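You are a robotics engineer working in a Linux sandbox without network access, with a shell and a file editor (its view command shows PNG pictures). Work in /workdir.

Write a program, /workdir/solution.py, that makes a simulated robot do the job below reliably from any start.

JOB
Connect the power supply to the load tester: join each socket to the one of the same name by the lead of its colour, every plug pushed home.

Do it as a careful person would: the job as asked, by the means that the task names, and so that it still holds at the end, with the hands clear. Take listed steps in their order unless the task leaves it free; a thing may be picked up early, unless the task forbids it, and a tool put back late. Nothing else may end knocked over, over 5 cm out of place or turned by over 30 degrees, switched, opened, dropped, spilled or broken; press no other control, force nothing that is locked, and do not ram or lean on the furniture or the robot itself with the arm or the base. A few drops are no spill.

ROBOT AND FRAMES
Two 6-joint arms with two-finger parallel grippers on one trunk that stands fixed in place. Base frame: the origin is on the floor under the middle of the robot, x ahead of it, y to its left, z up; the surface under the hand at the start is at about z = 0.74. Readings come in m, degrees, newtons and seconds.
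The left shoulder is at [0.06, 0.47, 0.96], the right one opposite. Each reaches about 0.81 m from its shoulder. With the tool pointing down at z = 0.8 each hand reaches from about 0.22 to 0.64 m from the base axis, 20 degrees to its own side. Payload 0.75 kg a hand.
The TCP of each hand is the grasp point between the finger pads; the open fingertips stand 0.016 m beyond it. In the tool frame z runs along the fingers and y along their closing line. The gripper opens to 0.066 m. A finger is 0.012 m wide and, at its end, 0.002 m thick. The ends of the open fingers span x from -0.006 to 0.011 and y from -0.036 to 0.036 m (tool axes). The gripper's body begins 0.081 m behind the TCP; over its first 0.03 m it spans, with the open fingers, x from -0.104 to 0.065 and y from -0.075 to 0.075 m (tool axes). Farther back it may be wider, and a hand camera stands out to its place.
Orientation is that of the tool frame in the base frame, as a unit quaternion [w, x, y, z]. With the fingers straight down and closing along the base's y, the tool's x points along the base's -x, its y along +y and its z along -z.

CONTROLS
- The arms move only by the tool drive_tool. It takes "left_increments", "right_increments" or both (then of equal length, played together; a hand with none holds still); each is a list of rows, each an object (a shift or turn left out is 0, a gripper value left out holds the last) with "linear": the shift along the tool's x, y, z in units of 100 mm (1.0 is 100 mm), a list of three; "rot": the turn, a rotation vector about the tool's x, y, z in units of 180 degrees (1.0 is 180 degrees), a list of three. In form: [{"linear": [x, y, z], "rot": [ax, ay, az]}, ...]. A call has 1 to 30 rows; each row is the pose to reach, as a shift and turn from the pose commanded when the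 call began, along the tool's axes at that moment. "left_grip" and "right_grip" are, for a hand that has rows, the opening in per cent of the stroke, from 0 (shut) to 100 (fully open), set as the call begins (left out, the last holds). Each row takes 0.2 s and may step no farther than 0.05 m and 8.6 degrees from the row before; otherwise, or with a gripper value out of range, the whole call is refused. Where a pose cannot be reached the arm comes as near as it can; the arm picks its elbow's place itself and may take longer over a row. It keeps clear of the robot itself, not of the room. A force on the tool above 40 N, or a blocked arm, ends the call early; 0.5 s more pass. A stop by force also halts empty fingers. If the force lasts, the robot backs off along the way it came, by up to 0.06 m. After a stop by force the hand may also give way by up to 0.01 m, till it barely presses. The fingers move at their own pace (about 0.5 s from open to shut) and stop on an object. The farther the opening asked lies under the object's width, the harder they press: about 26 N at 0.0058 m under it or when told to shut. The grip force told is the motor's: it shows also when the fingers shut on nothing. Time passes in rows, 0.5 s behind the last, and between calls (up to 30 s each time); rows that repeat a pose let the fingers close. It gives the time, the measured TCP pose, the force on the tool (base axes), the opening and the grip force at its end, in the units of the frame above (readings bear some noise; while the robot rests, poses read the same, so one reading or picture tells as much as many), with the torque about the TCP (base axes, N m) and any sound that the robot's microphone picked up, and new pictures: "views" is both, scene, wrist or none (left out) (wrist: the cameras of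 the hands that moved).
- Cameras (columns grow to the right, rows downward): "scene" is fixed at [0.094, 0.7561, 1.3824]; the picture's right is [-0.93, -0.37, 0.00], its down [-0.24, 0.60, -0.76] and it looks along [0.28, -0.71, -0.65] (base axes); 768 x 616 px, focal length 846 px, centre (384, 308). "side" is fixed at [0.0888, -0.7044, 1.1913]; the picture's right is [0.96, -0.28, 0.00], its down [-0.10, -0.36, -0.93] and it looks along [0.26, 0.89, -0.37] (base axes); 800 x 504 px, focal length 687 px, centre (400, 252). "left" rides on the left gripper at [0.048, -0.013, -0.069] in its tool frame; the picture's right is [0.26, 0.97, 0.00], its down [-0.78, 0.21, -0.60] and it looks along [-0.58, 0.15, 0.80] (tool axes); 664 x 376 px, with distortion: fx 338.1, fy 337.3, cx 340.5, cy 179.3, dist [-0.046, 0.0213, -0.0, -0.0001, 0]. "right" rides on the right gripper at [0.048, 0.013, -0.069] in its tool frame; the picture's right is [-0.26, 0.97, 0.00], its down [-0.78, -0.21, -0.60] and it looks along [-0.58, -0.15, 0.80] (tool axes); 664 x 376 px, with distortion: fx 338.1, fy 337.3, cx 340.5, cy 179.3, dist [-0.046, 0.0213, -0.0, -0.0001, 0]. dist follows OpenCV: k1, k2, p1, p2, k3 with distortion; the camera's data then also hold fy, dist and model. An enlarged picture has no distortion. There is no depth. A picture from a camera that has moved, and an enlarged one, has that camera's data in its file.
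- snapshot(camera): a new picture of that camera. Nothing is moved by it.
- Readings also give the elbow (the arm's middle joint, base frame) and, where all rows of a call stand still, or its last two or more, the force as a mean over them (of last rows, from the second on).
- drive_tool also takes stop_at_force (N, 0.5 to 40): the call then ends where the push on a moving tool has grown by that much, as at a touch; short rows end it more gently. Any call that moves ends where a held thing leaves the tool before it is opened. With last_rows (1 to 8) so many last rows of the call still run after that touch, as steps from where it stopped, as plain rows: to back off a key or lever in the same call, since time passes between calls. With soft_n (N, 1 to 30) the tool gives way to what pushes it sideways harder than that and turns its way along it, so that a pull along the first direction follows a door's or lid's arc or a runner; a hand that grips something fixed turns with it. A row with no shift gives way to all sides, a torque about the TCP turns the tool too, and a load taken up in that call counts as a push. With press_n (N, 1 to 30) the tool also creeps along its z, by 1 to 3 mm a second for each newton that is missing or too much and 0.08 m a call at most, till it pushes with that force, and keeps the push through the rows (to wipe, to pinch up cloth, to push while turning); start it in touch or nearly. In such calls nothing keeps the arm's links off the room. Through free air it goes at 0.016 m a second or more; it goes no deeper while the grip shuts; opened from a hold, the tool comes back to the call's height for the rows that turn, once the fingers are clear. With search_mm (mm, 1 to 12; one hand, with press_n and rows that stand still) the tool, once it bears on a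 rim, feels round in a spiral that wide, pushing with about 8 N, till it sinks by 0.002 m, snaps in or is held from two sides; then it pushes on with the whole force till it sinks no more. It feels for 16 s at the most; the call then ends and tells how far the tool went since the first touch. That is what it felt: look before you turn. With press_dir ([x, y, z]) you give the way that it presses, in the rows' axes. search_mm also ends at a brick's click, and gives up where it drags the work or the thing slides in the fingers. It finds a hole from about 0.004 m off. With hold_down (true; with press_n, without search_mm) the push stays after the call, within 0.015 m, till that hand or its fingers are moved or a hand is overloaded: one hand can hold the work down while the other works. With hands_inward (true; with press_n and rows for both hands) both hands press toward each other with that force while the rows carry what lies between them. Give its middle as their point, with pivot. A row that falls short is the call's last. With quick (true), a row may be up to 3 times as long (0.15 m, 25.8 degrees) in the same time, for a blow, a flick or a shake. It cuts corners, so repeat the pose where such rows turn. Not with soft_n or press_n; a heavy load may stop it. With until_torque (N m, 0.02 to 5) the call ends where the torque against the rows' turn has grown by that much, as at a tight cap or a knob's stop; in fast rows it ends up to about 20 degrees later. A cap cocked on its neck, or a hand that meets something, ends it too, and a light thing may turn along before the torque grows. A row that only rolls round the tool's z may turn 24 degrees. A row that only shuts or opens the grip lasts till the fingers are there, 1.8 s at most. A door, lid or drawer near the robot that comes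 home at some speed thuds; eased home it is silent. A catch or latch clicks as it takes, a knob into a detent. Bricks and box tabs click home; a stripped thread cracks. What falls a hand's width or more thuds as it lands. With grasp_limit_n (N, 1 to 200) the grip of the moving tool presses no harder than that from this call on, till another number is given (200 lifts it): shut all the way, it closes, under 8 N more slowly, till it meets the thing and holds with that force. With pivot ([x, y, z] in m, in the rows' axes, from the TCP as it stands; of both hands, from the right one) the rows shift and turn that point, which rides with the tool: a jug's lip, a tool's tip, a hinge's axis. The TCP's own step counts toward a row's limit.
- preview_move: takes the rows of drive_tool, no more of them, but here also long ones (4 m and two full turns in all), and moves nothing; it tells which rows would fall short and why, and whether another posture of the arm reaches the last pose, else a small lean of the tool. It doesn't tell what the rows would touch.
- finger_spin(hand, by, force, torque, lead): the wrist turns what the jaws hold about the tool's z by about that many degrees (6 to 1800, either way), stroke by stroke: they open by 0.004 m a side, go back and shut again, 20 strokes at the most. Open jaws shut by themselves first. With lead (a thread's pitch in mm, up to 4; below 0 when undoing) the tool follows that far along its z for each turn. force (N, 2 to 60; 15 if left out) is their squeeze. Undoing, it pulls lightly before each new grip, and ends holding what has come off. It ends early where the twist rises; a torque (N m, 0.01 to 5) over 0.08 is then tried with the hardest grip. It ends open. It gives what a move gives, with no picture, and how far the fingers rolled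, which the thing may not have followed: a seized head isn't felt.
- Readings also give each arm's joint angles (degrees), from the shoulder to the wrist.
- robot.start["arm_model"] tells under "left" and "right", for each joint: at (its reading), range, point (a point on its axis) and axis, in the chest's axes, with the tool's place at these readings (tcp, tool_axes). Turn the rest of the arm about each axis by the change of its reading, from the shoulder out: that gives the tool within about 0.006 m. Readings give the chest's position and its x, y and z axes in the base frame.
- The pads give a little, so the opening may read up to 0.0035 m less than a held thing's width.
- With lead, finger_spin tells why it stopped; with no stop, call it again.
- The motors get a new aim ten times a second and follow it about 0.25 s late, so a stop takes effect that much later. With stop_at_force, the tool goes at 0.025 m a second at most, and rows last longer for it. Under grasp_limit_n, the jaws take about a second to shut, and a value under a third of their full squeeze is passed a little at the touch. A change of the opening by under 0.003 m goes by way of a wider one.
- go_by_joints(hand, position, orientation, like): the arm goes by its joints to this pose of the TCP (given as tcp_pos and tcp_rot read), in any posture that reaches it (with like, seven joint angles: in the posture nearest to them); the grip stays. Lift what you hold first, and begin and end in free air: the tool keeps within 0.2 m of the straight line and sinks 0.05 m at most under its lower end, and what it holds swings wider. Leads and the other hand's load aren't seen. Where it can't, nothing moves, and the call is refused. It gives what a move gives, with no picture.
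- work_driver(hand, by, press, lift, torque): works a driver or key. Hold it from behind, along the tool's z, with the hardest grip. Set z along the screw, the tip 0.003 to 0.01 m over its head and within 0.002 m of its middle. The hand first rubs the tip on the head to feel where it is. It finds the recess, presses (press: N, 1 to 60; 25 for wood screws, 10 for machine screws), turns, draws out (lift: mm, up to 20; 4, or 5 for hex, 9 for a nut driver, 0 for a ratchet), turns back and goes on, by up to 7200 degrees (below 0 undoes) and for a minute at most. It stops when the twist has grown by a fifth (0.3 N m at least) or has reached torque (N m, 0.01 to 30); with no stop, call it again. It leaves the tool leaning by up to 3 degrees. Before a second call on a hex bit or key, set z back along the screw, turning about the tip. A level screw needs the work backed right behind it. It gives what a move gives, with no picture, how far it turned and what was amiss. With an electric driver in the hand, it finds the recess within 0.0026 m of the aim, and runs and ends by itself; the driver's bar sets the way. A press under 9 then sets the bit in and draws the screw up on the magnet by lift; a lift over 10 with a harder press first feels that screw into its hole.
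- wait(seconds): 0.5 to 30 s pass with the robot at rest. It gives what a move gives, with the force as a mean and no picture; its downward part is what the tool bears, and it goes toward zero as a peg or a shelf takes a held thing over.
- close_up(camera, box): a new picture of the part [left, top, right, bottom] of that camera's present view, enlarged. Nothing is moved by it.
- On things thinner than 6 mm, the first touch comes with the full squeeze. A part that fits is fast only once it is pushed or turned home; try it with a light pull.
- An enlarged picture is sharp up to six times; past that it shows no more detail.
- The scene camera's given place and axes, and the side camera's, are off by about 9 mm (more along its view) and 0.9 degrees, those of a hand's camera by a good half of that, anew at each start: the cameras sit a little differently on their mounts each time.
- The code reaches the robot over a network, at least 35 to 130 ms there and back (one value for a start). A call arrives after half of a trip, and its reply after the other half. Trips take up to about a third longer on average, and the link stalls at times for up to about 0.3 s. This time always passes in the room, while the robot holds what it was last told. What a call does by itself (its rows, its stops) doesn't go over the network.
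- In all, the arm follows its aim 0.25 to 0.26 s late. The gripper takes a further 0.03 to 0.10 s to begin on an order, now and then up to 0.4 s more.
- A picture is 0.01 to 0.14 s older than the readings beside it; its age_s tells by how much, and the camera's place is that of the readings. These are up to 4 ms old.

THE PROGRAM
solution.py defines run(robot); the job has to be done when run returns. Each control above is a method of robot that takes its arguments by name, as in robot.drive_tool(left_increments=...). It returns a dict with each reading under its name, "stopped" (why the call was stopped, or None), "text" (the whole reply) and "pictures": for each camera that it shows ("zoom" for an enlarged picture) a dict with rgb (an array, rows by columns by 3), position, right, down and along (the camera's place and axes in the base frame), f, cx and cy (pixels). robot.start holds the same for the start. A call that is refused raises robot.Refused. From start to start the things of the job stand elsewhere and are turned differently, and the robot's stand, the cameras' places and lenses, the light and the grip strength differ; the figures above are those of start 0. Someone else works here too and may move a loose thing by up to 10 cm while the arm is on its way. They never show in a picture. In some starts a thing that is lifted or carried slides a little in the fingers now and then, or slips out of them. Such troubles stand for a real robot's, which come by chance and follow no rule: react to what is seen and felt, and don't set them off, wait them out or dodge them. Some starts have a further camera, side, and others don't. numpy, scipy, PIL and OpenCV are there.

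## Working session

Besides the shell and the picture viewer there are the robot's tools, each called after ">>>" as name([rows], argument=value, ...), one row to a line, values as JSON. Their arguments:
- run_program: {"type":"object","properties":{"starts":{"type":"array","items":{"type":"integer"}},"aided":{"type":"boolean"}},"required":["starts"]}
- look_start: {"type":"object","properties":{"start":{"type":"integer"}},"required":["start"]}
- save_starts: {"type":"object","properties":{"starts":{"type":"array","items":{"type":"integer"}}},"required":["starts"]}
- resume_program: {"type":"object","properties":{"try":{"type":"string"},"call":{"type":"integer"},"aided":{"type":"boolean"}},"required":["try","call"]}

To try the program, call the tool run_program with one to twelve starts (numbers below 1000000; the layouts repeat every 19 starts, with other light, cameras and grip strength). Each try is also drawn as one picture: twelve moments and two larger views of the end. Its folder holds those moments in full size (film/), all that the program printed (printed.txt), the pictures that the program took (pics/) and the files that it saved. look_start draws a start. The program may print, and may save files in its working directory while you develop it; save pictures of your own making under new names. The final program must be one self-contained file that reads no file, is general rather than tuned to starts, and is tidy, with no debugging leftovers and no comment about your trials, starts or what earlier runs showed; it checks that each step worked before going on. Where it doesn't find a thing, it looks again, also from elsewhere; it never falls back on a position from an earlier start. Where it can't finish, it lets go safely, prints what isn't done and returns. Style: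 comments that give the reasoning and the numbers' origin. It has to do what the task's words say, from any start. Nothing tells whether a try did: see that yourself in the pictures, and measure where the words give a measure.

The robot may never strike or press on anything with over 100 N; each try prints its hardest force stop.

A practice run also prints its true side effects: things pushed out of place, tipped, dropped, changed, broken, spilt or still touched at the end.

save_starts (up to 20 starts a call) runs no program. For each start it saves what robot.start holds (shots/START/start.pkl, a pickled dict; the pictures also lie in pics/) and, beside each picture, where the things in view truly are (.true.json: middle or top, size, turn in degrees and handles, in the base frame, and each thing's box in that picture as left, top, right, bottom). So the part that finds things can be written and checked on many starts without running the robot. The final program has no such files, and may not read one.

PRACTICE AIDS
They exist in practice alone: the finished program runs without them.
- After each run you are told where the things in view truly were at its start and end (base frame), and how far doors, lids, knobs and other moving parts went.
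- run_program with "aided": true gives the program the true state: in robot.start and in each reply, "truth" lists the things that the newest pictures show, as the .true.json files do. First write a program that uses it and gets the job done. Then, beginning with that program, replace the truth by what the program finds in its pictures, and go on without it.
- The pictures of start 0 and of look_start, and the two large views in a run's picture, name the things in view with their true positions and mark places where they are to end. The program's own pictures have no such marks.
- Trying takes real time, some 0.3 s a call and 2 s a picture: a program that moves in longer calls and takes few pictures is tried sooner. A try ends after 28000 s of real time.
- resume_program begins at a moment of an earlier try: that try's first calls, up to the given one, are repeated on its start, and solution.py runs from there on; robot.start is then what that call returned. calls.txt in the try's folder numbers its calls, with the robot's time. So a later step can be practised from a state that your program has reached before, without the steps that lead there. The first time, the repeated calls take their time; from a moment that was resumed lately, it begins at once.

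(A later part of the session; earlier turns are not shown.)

View /workdir/v/scenes0.jpg

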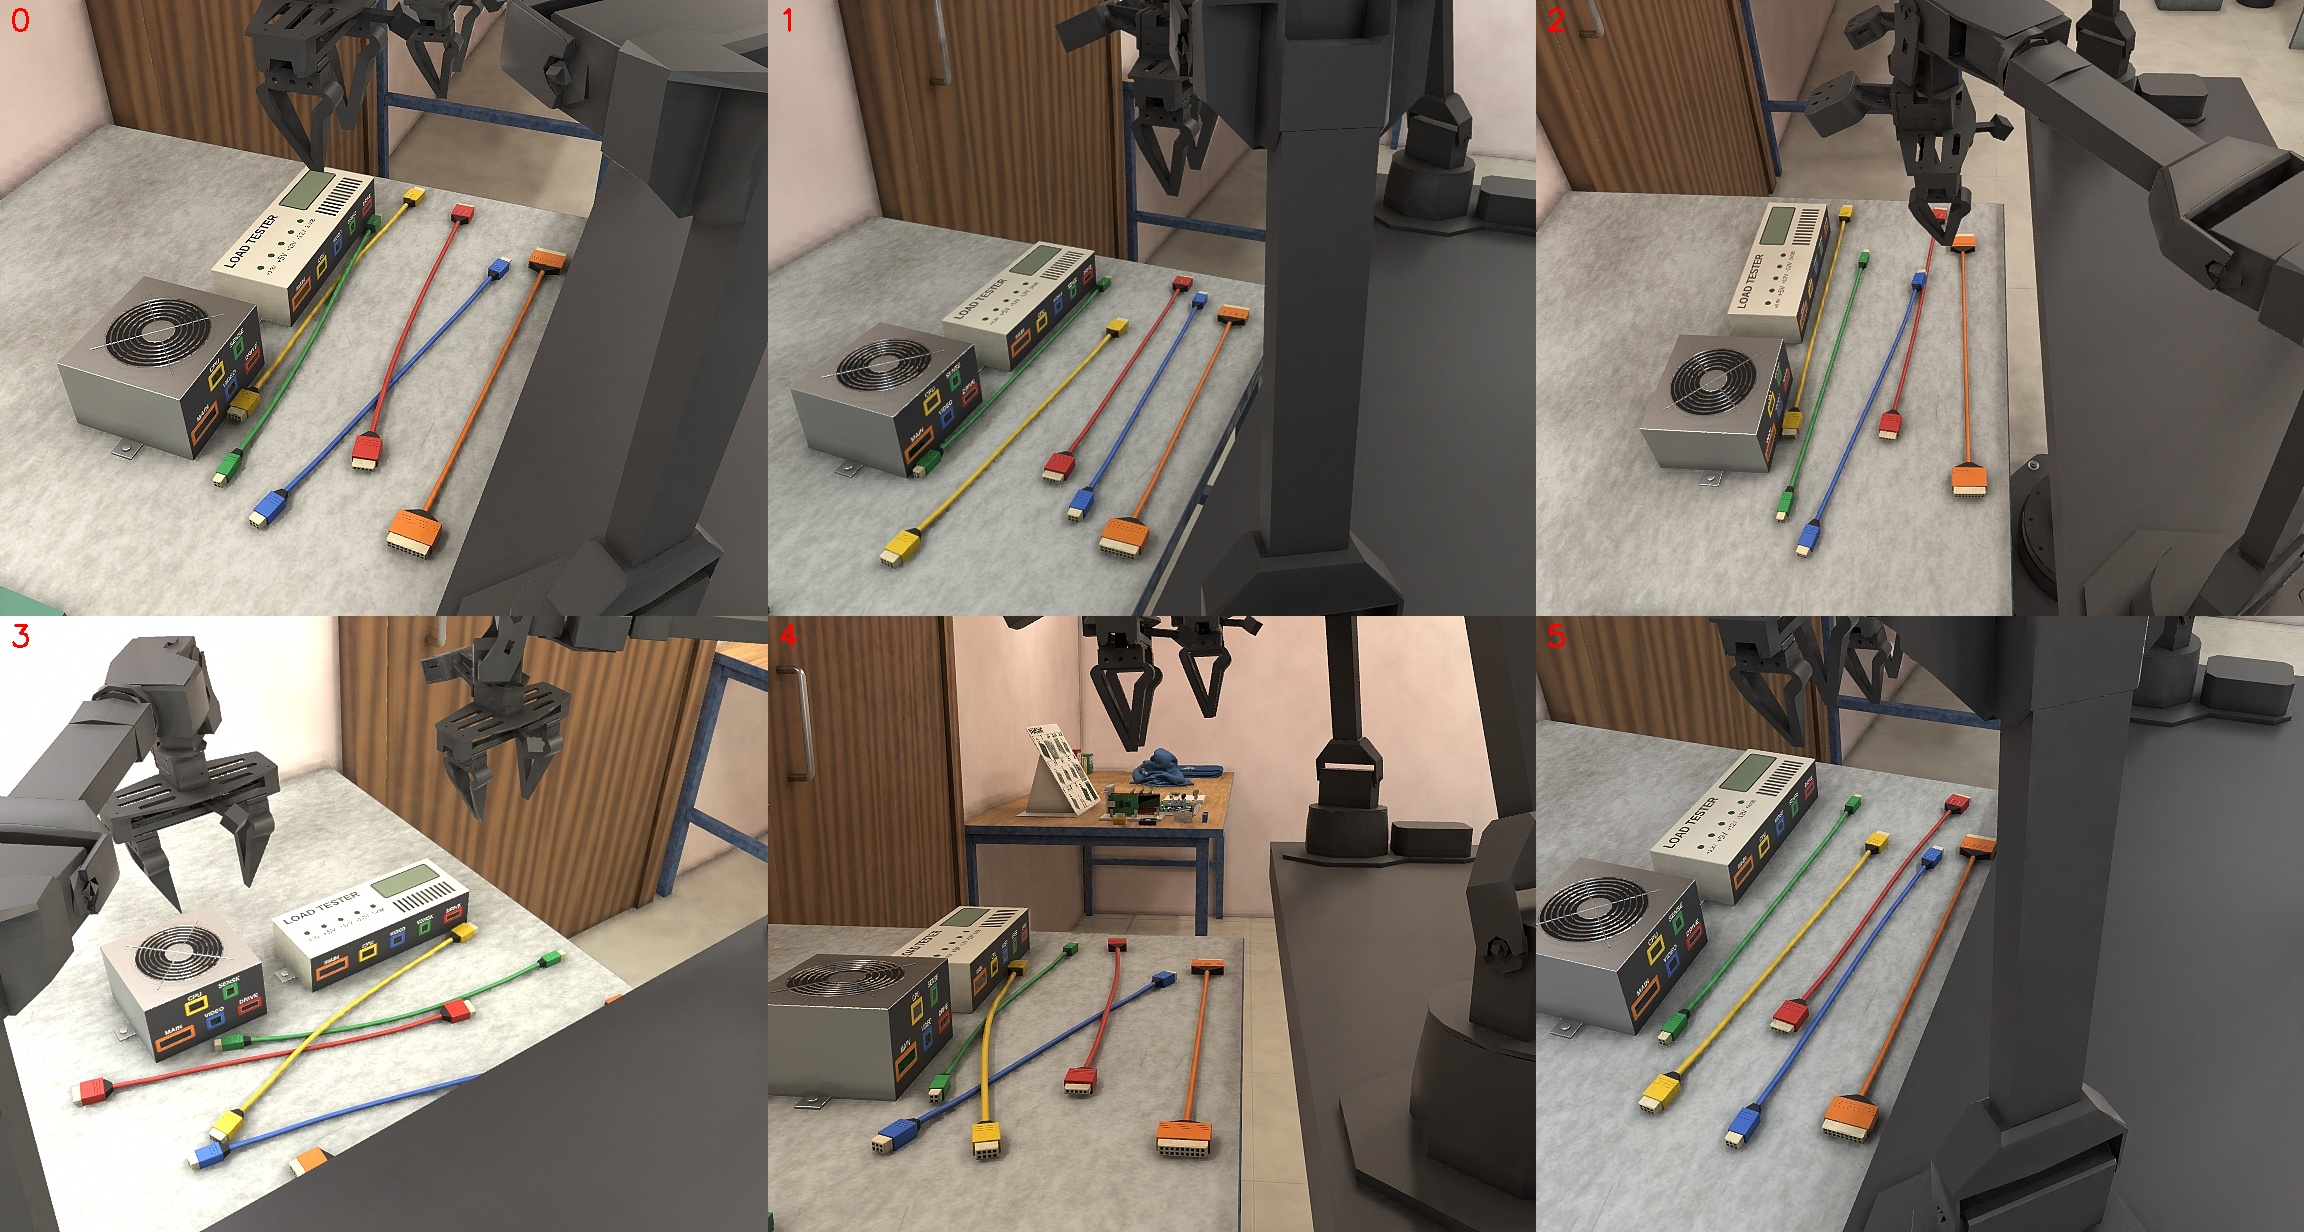

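View /workdir/v/scenes1.jpg

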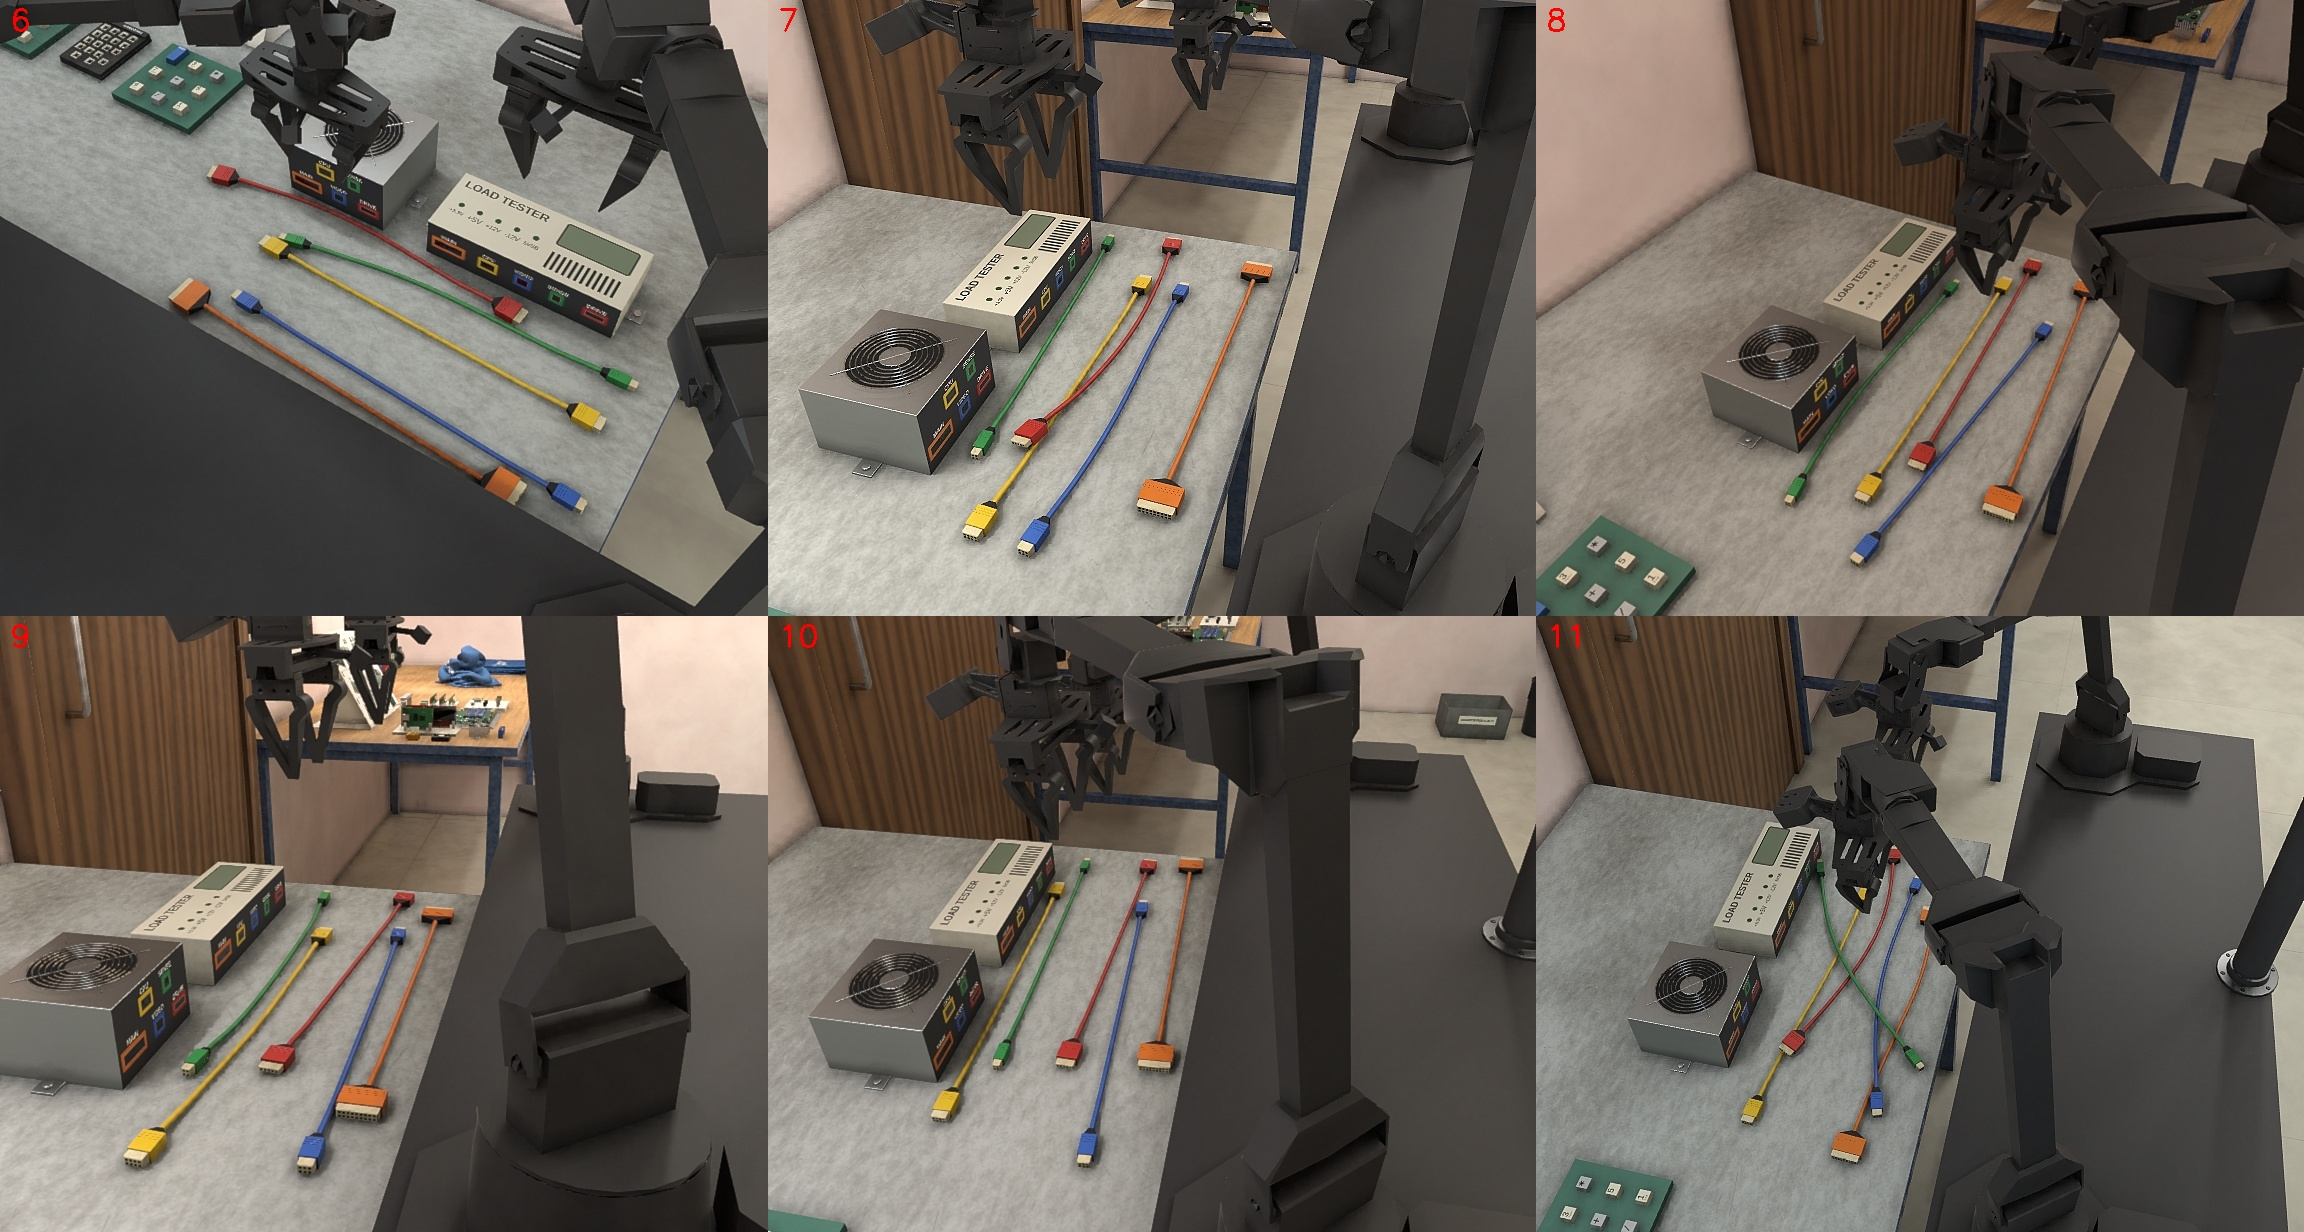

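View /workdir/v/scenes2.jpg

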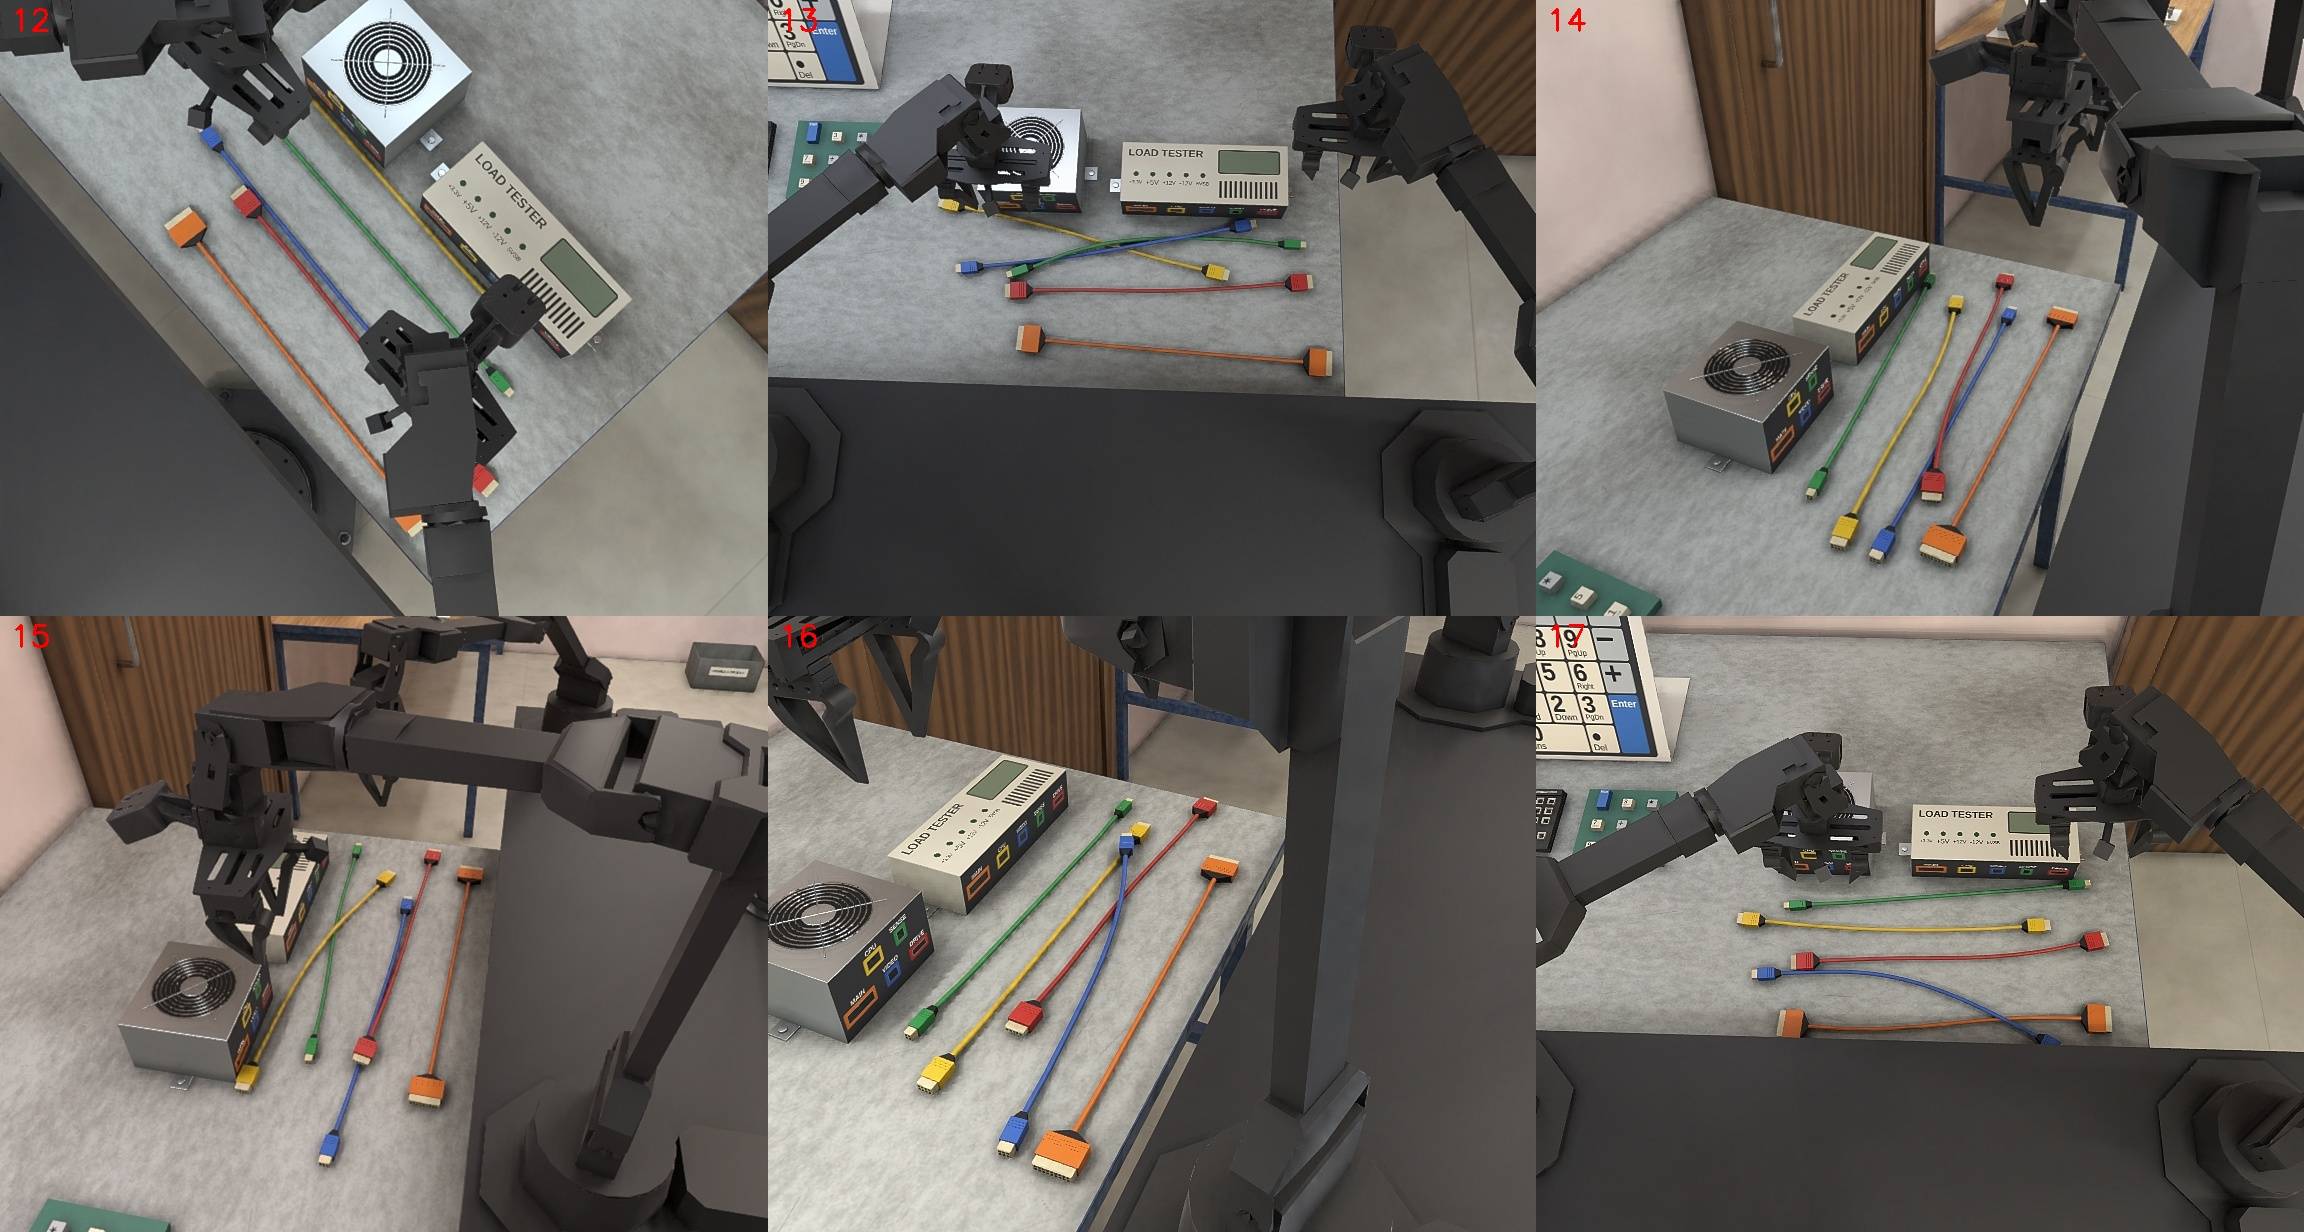

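```bash
cd /workdir; python3 -c "
import json,glob,pickle
for s in range(19):
    th={}
    for f in glob.glob(f'shots/{s}/pics/*.true.json'):
        for t in json.load(open(f))['things']:
            th[(t['name'],tuple(t['centre']))]=t
    st=pickle.load(open(f'shots/{s}/start.pkl','rb'))
    print('start',s,st['left_tcp_pos'],st['right_tcp_pos'],st['chest position'], st['pictures']['left']['f'], st['pictures']['left']['rgb'].shape, st['pictures']['scene']['f'])
    for col in ['orange','blue','red','yellow','green']:
        print('   ',col,[(t['centre'],t['yaw'],t['tilt']) for k,t in sorted(th.items(),key=lambda kv:-kv[0][1][1]) if k[0]==col+' block plug'])
    print([k[0] for k in th if 'plug' not in k[0] and 'lead' not in k[0]])
"
```

```text
start 0 [0.3355, 0.2499, 1.0913] [0.3461, -0.0644, 1.003] [-0.0001, -0.0, 0.9601] 338.1 (376, 664, 3) 846.2
    orange [([0.236, 0.322, 0.746], -2.0, 90), ([0.22, -0.12, 0.746], 178.0, 90)]
    blue [([0.37, 0.347, 0.746], -13.0, 90), ([0.274, -0.084, 0.746], 167.0, 90)]
    red [([0.312, 0.251, 0.747], 11.0, 86), ([0.354, -0.188, 0.746], -178.0, 90)]
    yellow [([0.458, 0.237, 0.746], -1.0, 90), ([0.432, -0.204, 0.746], 172.0, 90)]
    green [([0.43, 0.319, 0.746], 0.0, 90), ([0.458, -0.122, 0.747], -175.0, 86)]
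[]
start 1 [0.2634, 0.1201, 1.0787] [0.3294, -0.1267, 1.0533] [-0.0, 0.0, 0.9598] 338.1 (376, 664, 3) 759.9
    orange [([0.262, 0.261, 0.746], 3.0, 90), ([0.287, -0.18, 0.746], -177.0, 90)]
    blue [([0.322, 0.238, 0.746], 3.0, 90), ([0.347, -0.203, 0.746], -177.0, 90)]
    red [([0.37, 0.197, 0.746], 3.0, 90), ([0.39, -0.245, 0.746], -177.0, 90)]
    yellow [([0.459, 0.354, 0.746], -4.0, 90), ([0.431, -0.087, 0.746], 176.0, 90)]
    green [([0.509, 0.244, 0.746], -1.0, 90), ([0.505, -0.198, 0.746], 179.0, 90)]
[]
start 2 [0.3108, 0.1689, 1.0804] [0.3286, -0.1279, 1.0148] [-0.0, -0.0, 0.96] 338.1 (376, 664, 3) 681.0
    orange [([0.271, 0.266, 0.746], 3.0, 90), ([0.292, -0.175, 0.746], -177.0, 90)]
    blue [([0.453, 0.353, 0.747], -12.0, 90), ([0.357, -0.078, 0.75], 168.0, 93)]
    red [([0.375, 0.192, 0.746], -6.0, 90), ([0.335, -0.248, 0.746], 174.0, 90)]
    yellow [([0.505, 0.196, 0.746], 1.0, 90), ([0.499, -0.246, 0.746], 179.0, 90)]
    green [([0.489, 0.313, 0.746], -5.0, 90), ([0.452, -0.128, 0.746], 175.0, 90)]
[]
start 3 [0.3589, 0.2131, 1.0455] [0.333, -0.1144, 1.0431] [0.0, 0.0001, 0.9599] 338.1 (376, 664, 3) 846.2
    orange [([0.231, 0.193, 0.746], -3.0, 90), ([0.215, -0.249, 0.746], 175.0, 90)]
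    blue [([0.31, 0.277, 0.746], -9.0, 90)]
    red [([0.465, 0.347, 0.746], -16.0, 90), ([0.333, -0.074, 0.746], 167.0, 90)]
    yellow [([0.334, 0.243, 0.747], 24.0, 89), ([0.452, -0.18, 0.746], -174.0, 90)]
    green [([0.443, 0.182, 0.746], -24.0, 90), ([0.34, -0.243, 0.746], 176.0, 90)]
['one key cap', 'five key cap']
start 4 [0.3326, 0.118, 1.0501] [0.2723, -0.0955, 1.0752] [0.0003, -0.0, 0.96] 338.1 (376, 664, 3) 846.2
    orange [([0.265, 0.316, 0.746], 0.0, 90), ([0.266, -0.126, 0.746], -180.0, 90)]
    blue [([0.49, 0.336, 0.746], -21.0, 90), ([0.318, -0.07, 0.746], 153.0, 90)]
    red [([0.365, 0.224, 0.746], 1.0, 90), ([0.397, -0.216, 0.746], -171.0, 90)]
    yellow [([0.419, 0.336, 0.747], 18.0, 88), ([0.508, -0.094, 0.747], -177.0, 90)]
    green [([0.487, 0.251, 0.746], 6.0, 90), ([0.459, -0.188, 0.746], 171.0, 90)]
[]
start 5 [0.3057, 0.1779, 1.0637] [0.3374, -0.1008, 0.9737] [-0.0001, -0.0001, 0.9602] 338.1 (376, 664, 3) 846.2
    orange [([0.232, 0.304, 0.746], -1.0, 90), ([0.226, -0.138, 0.746], 179.0, 90)]
    blue [([0.318, 0.34, 0.746], -4.0, 90), ([0.275, -0.1, 0.746], 171.0, 90)]
    red [([0.333, 0.205, 0.746], -7.0, 90), ([0.278, -0.233, 0.746], 169.0, 90)]
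    yellow [([0.406, 0.328, 0.746], -7.0, 90), ([0.352, -0.111, 0.746], 173.0, 90)]
    green [([0.436, 0.252, 0.746], -3.0, 90), ([0.413, -0.189, 0.746], 177.0, 90)]
[]
start 6 [0.3505, 0.03, 0.9719] [0.3416, -0.2403, 1.0931] [-0.0, -0.0, 0.96] 338.1 (376, 664, 3) 846.2
    orange [([0.247, 0.16, 0.746], -3.0, 90), ([0.224, -0.281, 0.746], 177.0, 90)]
    blue [([0.278, 0.097, 0.746], -3.0, 90), ([0.254, -0.344, 0.746], 177.0, 90)]
    red [([0.434, 0.258, 0.746], 13.0, 90), ([0.439, -0.181, 0.746], 176.0, 90)]
    yellow [([0.367, 0.12, 0.746], -2.0, 90), ([0.353, -0.322, 0.746], 178.0, 90)]
    green [([0.389, 0.105, 0.746], 13.0, 90), ([0.419, -0.334, 0.746], -179.0, 90)]
['one key cap']
start 7 [0.3972, 0.3207, 1.0762] [0.3428, -0.0817, 1.0223] [-0.0, 0.0002, 0.9599] 338.1 (376, 664, 3) 778.5
    orange [([0.278, 0.331, 0.746], -1.0, 90), ([0.269, -0.111, 0.746], 179.0, 90)]
    blue [([0.38, 0.412, 0.746], -7.0, 90), ([0.36, -0.029, 0.746], 177.0, 90)]
    red [([0.44, 0.289, 0.751], -15.0, 91), ([0.407, -0.148, 0.746], -175.0, 90)]
    yellow [([0.438, 0.411, 0.746], -3.0, 90), ([0.418, -0.03, 0.746], 179.0, 90)]
    green [([0.486, 0.315, 0.746], 2.0, 90), ([0.504, -0.127, 0.746], -178.0, 90)]
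['one key cap']
start 8 [0.3208, 0.148, 1.028] [0.3348, -0.109, 1.0023] [-0.0002, 0.0001, 0.9602] 338.1 (376, 664, 3) 700.3
    orange [([0.259, 0.22, 0.746], 4.0, 90), ([0.29, -0.221, 0.746], -176.0, 90)]
    blue [([0.372, 0.348, 0.746], -7.0, 90), ([0.32, -0.091, 0.746], 173.0, 90)]
    red [([0.376, 0.203, 0.746], 2.0, 90), ([0.393, -0.238, 0.746], -178.0, 90)]
    yellow [([0.411, 0.276, 0.746], 1.0, 90), ([0.417, -0.166, 0.746], -179.0, 90)]
    green [([0.489, 0.319, 0.746], 9.0, 90), ([0.49, -0.122, 0.746], 176.0, 90)]
[]
start 9 [0.3262, 0.135, 1.0328] [0.3187, -0.1513, 1.0327] [-0.0, -0.0, 0.9598] 338.1 (376, 664, 3) 846.2
    orange [([0.245, 0.249, 0.746], 0.0, 90), ([0.249, -0.193, 0.746], -180.0, 90)]
    blue [([0.269, 0.327, 0.746], 2.0, 90), ([0.288, -0.114, 0.746], -178.0, 90)]
    red [([0.343, 0.196, 0.746], -5.0, 90), ([0.306, -0.244, 0.746], 175.0, 90)]
    yellow [([0.405, 0.348, 0.746], -4.0, 90), ([0.385, -0.094, 0.746], 178.0, 90)]
    green [([0.419, 0.218, 0.747], 86.0, 92), ([0.419, -0.223, 0.747], 92.0, 92)]
[]
start 10 [0.3218, 0.1464, 1.0484] [0.3366, -0.1044, 0.9732] [-0.0001, 0.0001, 0.9599] 338.1 (376, 664, 3) 687.8
    orange [([0.223, 0.189, 0.746], 2.0, 90), ([0.242, -0.253, 0.746], -177.0, 90)]
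    blue [([0.271, 0.329, 0.746], 4.0, 90), ([0.3, -0.112, 0.746], -176.0, 90)]
    red [([0.327, 0.202, 0.746], -2.0, 90), ([0.315, -0.239, 0.746], 178.0, 90)]
    yellow [([0.443, 0.301, 0.746], 1.0, 90), ([0.449, -0.141, 0.746], -179.0, 90)]
    green [([0.408, 0.218, 0.746], 2.0, 90), ([0.423, -0.224, 0.746], -178.0, 90)]
[]
start 11 [0.3301, 0.1254, 1.0242] [0.3368, -0.1055, 1.0277] [-0.0, -0.0, 0.9599] 338.1 (376, 664, 3) 846.2
    orange [([0.311, 0.354, 0.746], -3.0, 90), ([0.286, -0.086, 0.746], -174.0, 90)]
    blue [([0.291, 0.28, 0.747], 16.0, 86), ([0.331, -0.155, 0.746], 175.0, 90)]
    red [([0.438, 0.21, 0.75], -20.0, 93), ([0.388, -0.221, 0.746], -170.0, 90)]
    yellow [([0.459, 0.33, 0.746], -4.0, 90), ([0.414, -0.11, 0.746], 176.0, 90)]
    green [([0.256, 0.197, 0.747], 47.0, 86), ([0.508, -0.158, 0.746], -159.0, 90)]
[]
start 12 [0.4067, 0.2497, 1.0133] [0.3448, -0.0695, 0.9724] [0.0001, -0.0001, 0.96] 338.1 (376, 664, 3) 846.2
    orange [([0.284, 0.274, 0.746], -3.0, 90), ([0.261, -0.167, 0.746], 177.0, 90)]
    blue [([0.383, 0.344, 0.746], -3.0, 90), ([0.369, -0.097, 0.746], -179.0, 90)]
    red [([0.362, 0.25, 0.746], -2.0, 90), ([0.348, -0.192, 0.746], -177.0, 90)]
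    yellow [([0.515, 0.384, 0.746], -1.0, 90), ([0.505, -0.058, 0.746], 179.0, 90)]
    green [([0.452, 0.318, 0.746], -1.0, 90), ([0.444, -0.124, 0.746], 179.0, 90)]
['one key cap']
start 13 [0.3944, 0.133, 0.9734] [0.434, -0.2803, 1.0086] [0.0001, -0.0, 0.9601] 338.1 (376, 664, 3) 664.8
    orange [([0.258, 0.135, 0.746], -3.0, 90), ([0.236, -0.306, 0.746], 177.0, 90)]
    blue [([0.371, 0.243, 0.746], 8.0, 90), ([0.454, -0.191, 0.747], -167.0, 87)]
    red [([0.336, 0.162, 0.746], 4.0, 90), ([0.363, -0.279, 0.746], -174.0, 90)]
    yellow [([0.476, 0.282, 0.746], -10.0, 90), ([0.375, -0.148, 0.746], 167.0, 90)]
    green [([0.367, 0.162, 0.747], 111.0, 88), ([0.425, -0.27, 0.747], -92.0, 92)]
['one key cap']
start 14 [0.2665, 0.1124, 1.083] [0.2643, -0.1167, 1.0648] [-0.0, -0.0001, 0.96] 338.1 (376, 664, 3) 722.0
    orange [([0.296, 0.281, 0.746], -2.0, 90), ([0.284, -0.16, 0.746], 178.0, 90)]
    blue [([0.354, 0.307, 0.746], 1.0, 90), ([0.36, -0.134, 0.746], -179.0, 90)]
    red [([0.337, 0.214, 0.747], 17.0, 86), ([0.395, -0.223, 0.746], -174.0, 90)]
    yellow [([0.4, 0.309, 0.746], 6.0, 90), ([0.444, -0.13, 0.746], -167.0, 90)]
    green [([0.461, 0.263, 0.746], 6.0, 90), ([0.508, -0.176, 0.746], -174.0, 90)]
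[]
start 15 [0.3897, 0.393, 1.0395] [0.3523, -0.0035, 0.9718] [-0.0001, -0.0001, 0.96] 338.1 (376, 664, 3) 683.1
    orange [([0.234, 0.339, 0.746], -1.0, 90), ([0.222, -0.103, 0.746], 179.0, 90)]
    blue [([0.332, 0.438, 0.746], -4.0, 90), ([0.316, -0.004, 0.746], -179.0, 90)]
    red [([0.321, 0.297, 0.752], -6.0, 92), ([0.293, -0.144, 0.746], 176.0, 90)]
    yellow [([0.458, 0.362, 0.746], -2.0, 90), ([0.363, -0.066, 0.747], 157.0, 89)]
    green [([0.391, 0.304, 0.746], 4.0, 90), ([0.428, -0.136, 0.746], -178.0, 90)]
['one key cap']
start 16 [0.4053, 0.3497, 1.0929] [0.3515, -0.0241, 0.9974] [0.0, -0.0, 0.9601] 338.1 (376, 664, 3) 825.5
    orange [([0.264, 0.4, 0.746], 2.0, 90), ([0.276, -0.042, 0.746], -178.0, 90)]
    blue [([0.313, 0.399, 0.746], 6.0, 90), ([0.399, -0.032, 0.755], -158.0, 92)]
    red [([0.374, 0.272, 0.746], -3.0, 90), ([0.342, -0.168, 0.746], 173.0, 90)]
    yellow [([0.414, 0.368, 0.746], -2.0, 90), ([0.401, -0.074, 0.746], 178.0, 90)]
    green [([0.466, 0.32, 0.746], -3.0, 90), ([0.444, -0.121, 0.746], 177.0, 90)]
[]
start 17 [0.3483, 0.0515, 0.9726] [0.3308, -0.254, 1.0748] [-0.0, 0.0, 0.9602] 338.1 (376, 664, 3) 683.5
    orange [([0.218, 0.118, 0.746], -3.0, 90), ([0.24, -0.323, 0.746], 178.0, 90)]
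    blue [([0.296, 0.166, 0.746], 5.0, 90), ([0.201, -0.255, 0.747], 153.0, 86)]
    red [([0.317, 0.11, 0.746], 6.0, 90), ([0.363, -0.329, 0.746], -167.0, 90)]
    yellow [([0.384, 0.201, 0.746], -3.0, 90), ([0.386, -0.241, 0.746], -176.0, 90)]
    green [([0.411, 0.131, 0.746], 6.0, 90), ([0.46, -0.308, 0.746], -174.0, 90)]
[]
start 18 [0.3288, 0.128, 1.0579] [0.4195, -0.2783, 1.0041] [-0.0, -0.0002, 0.96] 338.1 (376, 664, 3) 680.7
    orange [([0.309, 0.134, 0.746], -2.0, 90), ([0.291, -0.307, 0.746], 178.0, 90)]
    blue [([0.354, 0.273, 0.746], -6.0, 90), ([0.309, -0.167, 0.746], 174.0, 90)]
    red [([0.378, 0.134, 0.746], 4.0, 90), ([0.408, -0.307, 0.746], -176.0, 90)]
    yellow [([0.434, 0.247, 0.746], -2.0, 90), ([0.419, -0.195, 0.746], 178.0, 90)]
    green [([0.495, 0.139, 0.746], -2.0, 90), ([0.477, -0.303, 0.746], 178.0, 90)]
[]
```

```bash
cd /workdir; mkdir -p dev; cat > dev/base.py <<'EOF'
import numpy as np, cv2, pickle, time
from scipy.spatial.transform import Rotation as Rot

DOWN = np.array([[-1., 0, 0], [0, 1, 0], [0, 0, -1]])
def rz(d): return Rot.from_euler('z', d, degrees=True).as_matrix()
def ry(d): return Rot.from_euler('y', d, degrees=True).as_matrix()
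def rx(d): return Rot.from_euler('x', d, degrees=True).as_matrix()
def quat_R(q): return Rot.from_quat([q[1], q[2], q[3], q[0]]).as_matrix()
def rotvec(R): return Rot.from_matrix(R).as_rotvec()
def expm(v): return Rot.from_rotvec(v).as_matrix()
def tool(yaw=0, lean=0): return rz(yaw) @ ry(-lean) @ DOWN

class Rig:
    def __init__(s, robot):
        s.r = robot; s.last = robot.start; s.log = []
        s.cmd = {h: s.pose(h) for h in ('left', 'right')}
    def pose(s, h):
        return np.array(s.last[h + '_tcp_pos'], float), quat_R(s.last[h + '_tcp_rot'])
    def rows(s, h, poses):
        p0, R0 = s.cmd[h]
        return [{'linear': [float(x) for x in R0.T @ (p - p0) * 10], 'rot': [float(x) for x in rotvec(R0.T @ R) / np.pi]} for p, R in poses]
    def move(s, goals, step=0.03, turn=7, hold=0, nmin=1, **kw):
        n = nmin
        for h, (p, R) in goals.items():
            p0, R0 = s.cmd[h]
            n = max(n, int(np.ceil(np.linalg.norm(p - p0) / step)), int(np.ceil(np.degrees(np.linalg.norm(rotvec(R0.T @ R))) / turn)))
        paths = {}
        for h, (p, R) in goals.items():
            p0, R0 = s.cmd[h]; v = rotvec(R0.T @ R)
            paths[h] = [(p0 + (p - p0) * min(1, i / n), R0 @ expm(v * min(1, i / n))) for i in range(1, n + hold + 1)]
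        for k in range(0, n + hold, 30):
            a = {h + '_increments': s.rows(h, paths[h][k:k + 30]) for h in goals}
            s.last = s.r.drive_tool(**a, **kw)
            for h in goals: s.cmd[h] = paths[h][k:k + 30][-1]
            if s.last['stopped']:
                print('STOPPED', s.last['stopped'])
                for h in goals: s.cmd[h] = s.pose(h)
                break
        return s.last
    def err(s, h):
        p, R = s.pose(h); p0, R0 = s.cmd[h]
        return np.round((p - p0) * 1000, 1), np.round(np.degrees(rotvec(R @ R0.T)), 2)
EOF
cat > dev/e1.py <<'EOF'
def run(robot):
    g = Rig(robot)
    print(robot.start.keys())
    def zoom(cam, box):
        r = robot.close_up(camera=cam, box=box); p = r['pictures']['zoom']
        print({k: (v.shape if k == 'rgb' else v) for k, v in p.items()})
        return r
    r = g.move({'left': (np.array([0.42, 0.21, 0.87]), tool(0, 20)), 'right': (np.array([0.40, -0.04, 0.86]), tool(0, 20))}, views='both')
    print(r['text']); print(g.err('left'), g.err('right')); print(r.keys())
    r = zoom('left', [170, 0, 502, 188]); print(r['text'])
    zoom('right', [170, 0, 502, 188])
    r = g.move({'left': (np.array([0.46, 0.21, 0.80]), tool(0, 30)), 'right': (np.array([0.46, -0.04, 0.80]), tool(0, 30))}, views='both')
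    print(r['text']); print(g.err('left'), g.err('right'))
    zoom('left', [170, 0, 502, 188])
    zoom('right', [170, 0, 502, 188])
    zoom('left', [0, 0, 664, 376])
    zoom('scene', [190, 420, 320, 540])
    zoom('scene', [340, 420, 480, 570])
    zoom('scene', [170, 310, 290, 460])
    zoom('side', [330, 380, 560, 480])
    zoom('side', [400, 0, 620, 220])
    r = g.move({'left': (np.array([0.46, 0.21, 0.80]), tool(0, 30)), 'right': (np.array([0.46, -0.04, 0.80]), tool(0, 30))}, views='both', left_grip=0, right_grip=30, hold=3)
    print(r['text'])
    zoom('side', [450, 150, 800, 450])
EOF
cat dev/base.py dev/e1.py > solution.py
```

```text
(no output)
```

>>> run_program(starts=[0], aided=true)

```text
start 0: the program ran to its end; ended at 7 s after 14 calls; force stops 0; side effects: none; picture: runs/002_start0/film.png
truly, at the start (base frame, m): orange test lead middle [0.228, 0.101, 0.744]; orange block plug middle [0.236, 0.322, 0.746], turned -2.0 degrees; orange block plug middle [0.22, -0.12, 0.746], turned 178.0 degrees; blue test lead middle [0.322, 0.131, 0.744]; blue block plug middle [0.37, 0.347, 0.746], turned -13.0 degrees; blue block plug middle [0.274, -0.084, 0.746], turned 167.0 degrees; red test lead middle [0.341, 0.032, 0.746]; red block plug middle [0.312, 0.251, 0.747], turned 11.0 degrees; red block plug middle [0.354, -0.188, 0.746], turned -178.0 degrees; yellow test lead middle [0.451, 0.016, 0.744]; yellow block plug middle [0.458, 0.237, 0.746], turned -1.0 degrees; yellow block plug middle [0.432, -0.204, 0.746], turned 172.0 degrees; green test lead middle [0.44, 0.098, 0.746]; green block plug middle [0.43, 0.319, 0.746], turned 0.0 degrees; green block plug middle [0.458, -0.122, 0.747], turned -175.0 degrees
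truly, at the end (base frame, m): orange test lead middle [0.228, 0.101, 0.744]; orange block plug middle [0.236, 0.322, 0.746], turned -2.0 degrees; orange block plug middle [0.22, -0.12, 0.746], turned 178.0 degrees; blue test lead middle [0.322, 0.131, 0.744]; blue block plug middle [0.37, 0.347, 0.746], turned -13.0 degrees; blue block plug middle [0.274, -0.084, 0.746], turned 167.0 degrees; red test lead middle [0.341, 0.032, 0.746]; red block plug middle [0.312, 0.251, 0.747], turned 11.0 degrees; red block plug middle [0.354, -0.188, 0.746], turned -178.0 degrees; yellow test lead middle [0.451, 0.016, 0.744]; yellow block plug middle [0.458, 0.237, 0.746], turned -1.0 degrees; yellow block plug middle [0.432, -0.204, 0.746], turned 172.0 degrees; green test lead middle [0.44, 0.098, 0.746]; green block plug middle [0.43, 0.319, 0.746], turned 0.0 degrees; green block plug middle [0.458, -0.122, 0.747], turned -175.0 degrees; one key cap middle [0.5, 0.538, 0.754], turned -90.0 degrees
'rgb': (377, 664, 3)}
{'position': array([0.094 , 0.7561, 1.3824]), 'right': array([-0.9277, -0.3733,  0.    ]), 'down': array([-0.2412,  0.5994, -0.7633]), 'along': array([ 0.2849, -0.7081, -0.6461]), 'f': 4343.9, 'cx': 1046.2, 'cy': -574.9, 'age_s': 0.069, 'rgb': (616, 768, 3)}
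{'position': array([0.094 , 0.7561, 1.3824]), 'right': array([-0.9277, -0.3733,  0.    ]), 'down': array([-0.2412,  0.5994, -0.7633]), 'along': array([ 0.2849, -0.7081, -0.6461]), 'f': 3475.2, 'cx': 277.2, 'cy': -459.9, 'age_s': 0.073, 'rgb': (616, 768, 3)}
{'position': array([0.094 , 0.7561, 1.3824]), 'right': array([-0.9277, -0.3733,  0.    ]), 'down': array([-0.2412,  0.5994, -0.7633]), 'along': array([ 0.2849, -0.7081, -0.6461]), 'f': 3475.2, 'cx': 1016.4, 'cy': -8.2, 'age_s': 0.086, 'rgb': (616, 768, 3)}
{'position': array([ 0.0888, -0.7044,  1.1913]), 'right': array([ 0.96  , -0.2801,  0.    ]), 'down': array([-0.1045, -0.3581, -0.9278]), 'along': array([ 0.2599,  0.8907, -0.3731]), 'f': 2388.3, 'cx': 243.5, 'cy': -367.1, 'age_s': 0.073, 'rgb': (504, 800, 3)}
{'position': array([ 0.0888, -0.7044,  1.1913]), 'right': array([ 0.96  , -0.2801,  0.    ]), 'down': array([-0.1045, -0.3581, -0.9278]), 'along': array([ 0.2599,  0.8907, -0.3731]), 'f': 1573.0, 'cx': 148.0, 'cy': 577.3, 'age_s': 0.087, 'rgb': (504, 800, 3)}
time_s: 6.5
left_tcp_pos: [0.4618, 0.2053, 0.8034]
left_tcp_rot: [0.263, 0.001, 0.965, -0.004]
left_force: [1.1, -0.8, 1.6]
left_mean force: [0.02, -1.05, 0.88]
left_moment: [-0.04, 0.04, -0.03]
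left_width: 0.0
left_gripper_force: 20.1
left_joint angles: [41.2, 28.4, 0.0, 108.7, -47.1, 26.4, 80.8]
left_elbow: [0.2071, 0.3413, 1.1947]
right_tcp_pos: [0.4567, -0.0403, 0.8012]
right_tcp_rot: [0.254, 0.006, 0.967, -0.003]
right_force: [-7.4, -8.2, 3.1]
right_mean force: [-7.36, -6.9, 3.33]
right_moment: [-0.04, -0.04, -0.07]
right_width: 0.0207
right_gripper_force: 1.8
right_joint angles: [55.3, 47.5, 0.0, 71.1, -32.7, 49.0, 75.1]
right_elbow: [0.2082, -0.2535, 1.1185]
left joints allow a turn about the tool's z of: [250.0, -90.0]
right joints allow a turn about the tool's z of: [100.0, -250.0]
chest position: [-0.0002, -0.0001, 0.9601]
chest axes: [[1.0, 0.0, 0.0002], [0.0, 1.0, 0.0001], [-0.0002, -0.0001, 1.0]]
{'position': array([ 0.0888, -0.7044,  1.1913]), 'right': array([ 0.96  , -0.2801,  0.    ]), 'down': array([-0.1045, -0.3581, -0.9278]), 'along': array([ 0.2599,  0.8907, -0.3731]), 'f': 1153.6, 'cx': 128.0, 'cy': 171.4, 'age_s': 0.109, 'rgb': (504, 800, 3)}
```

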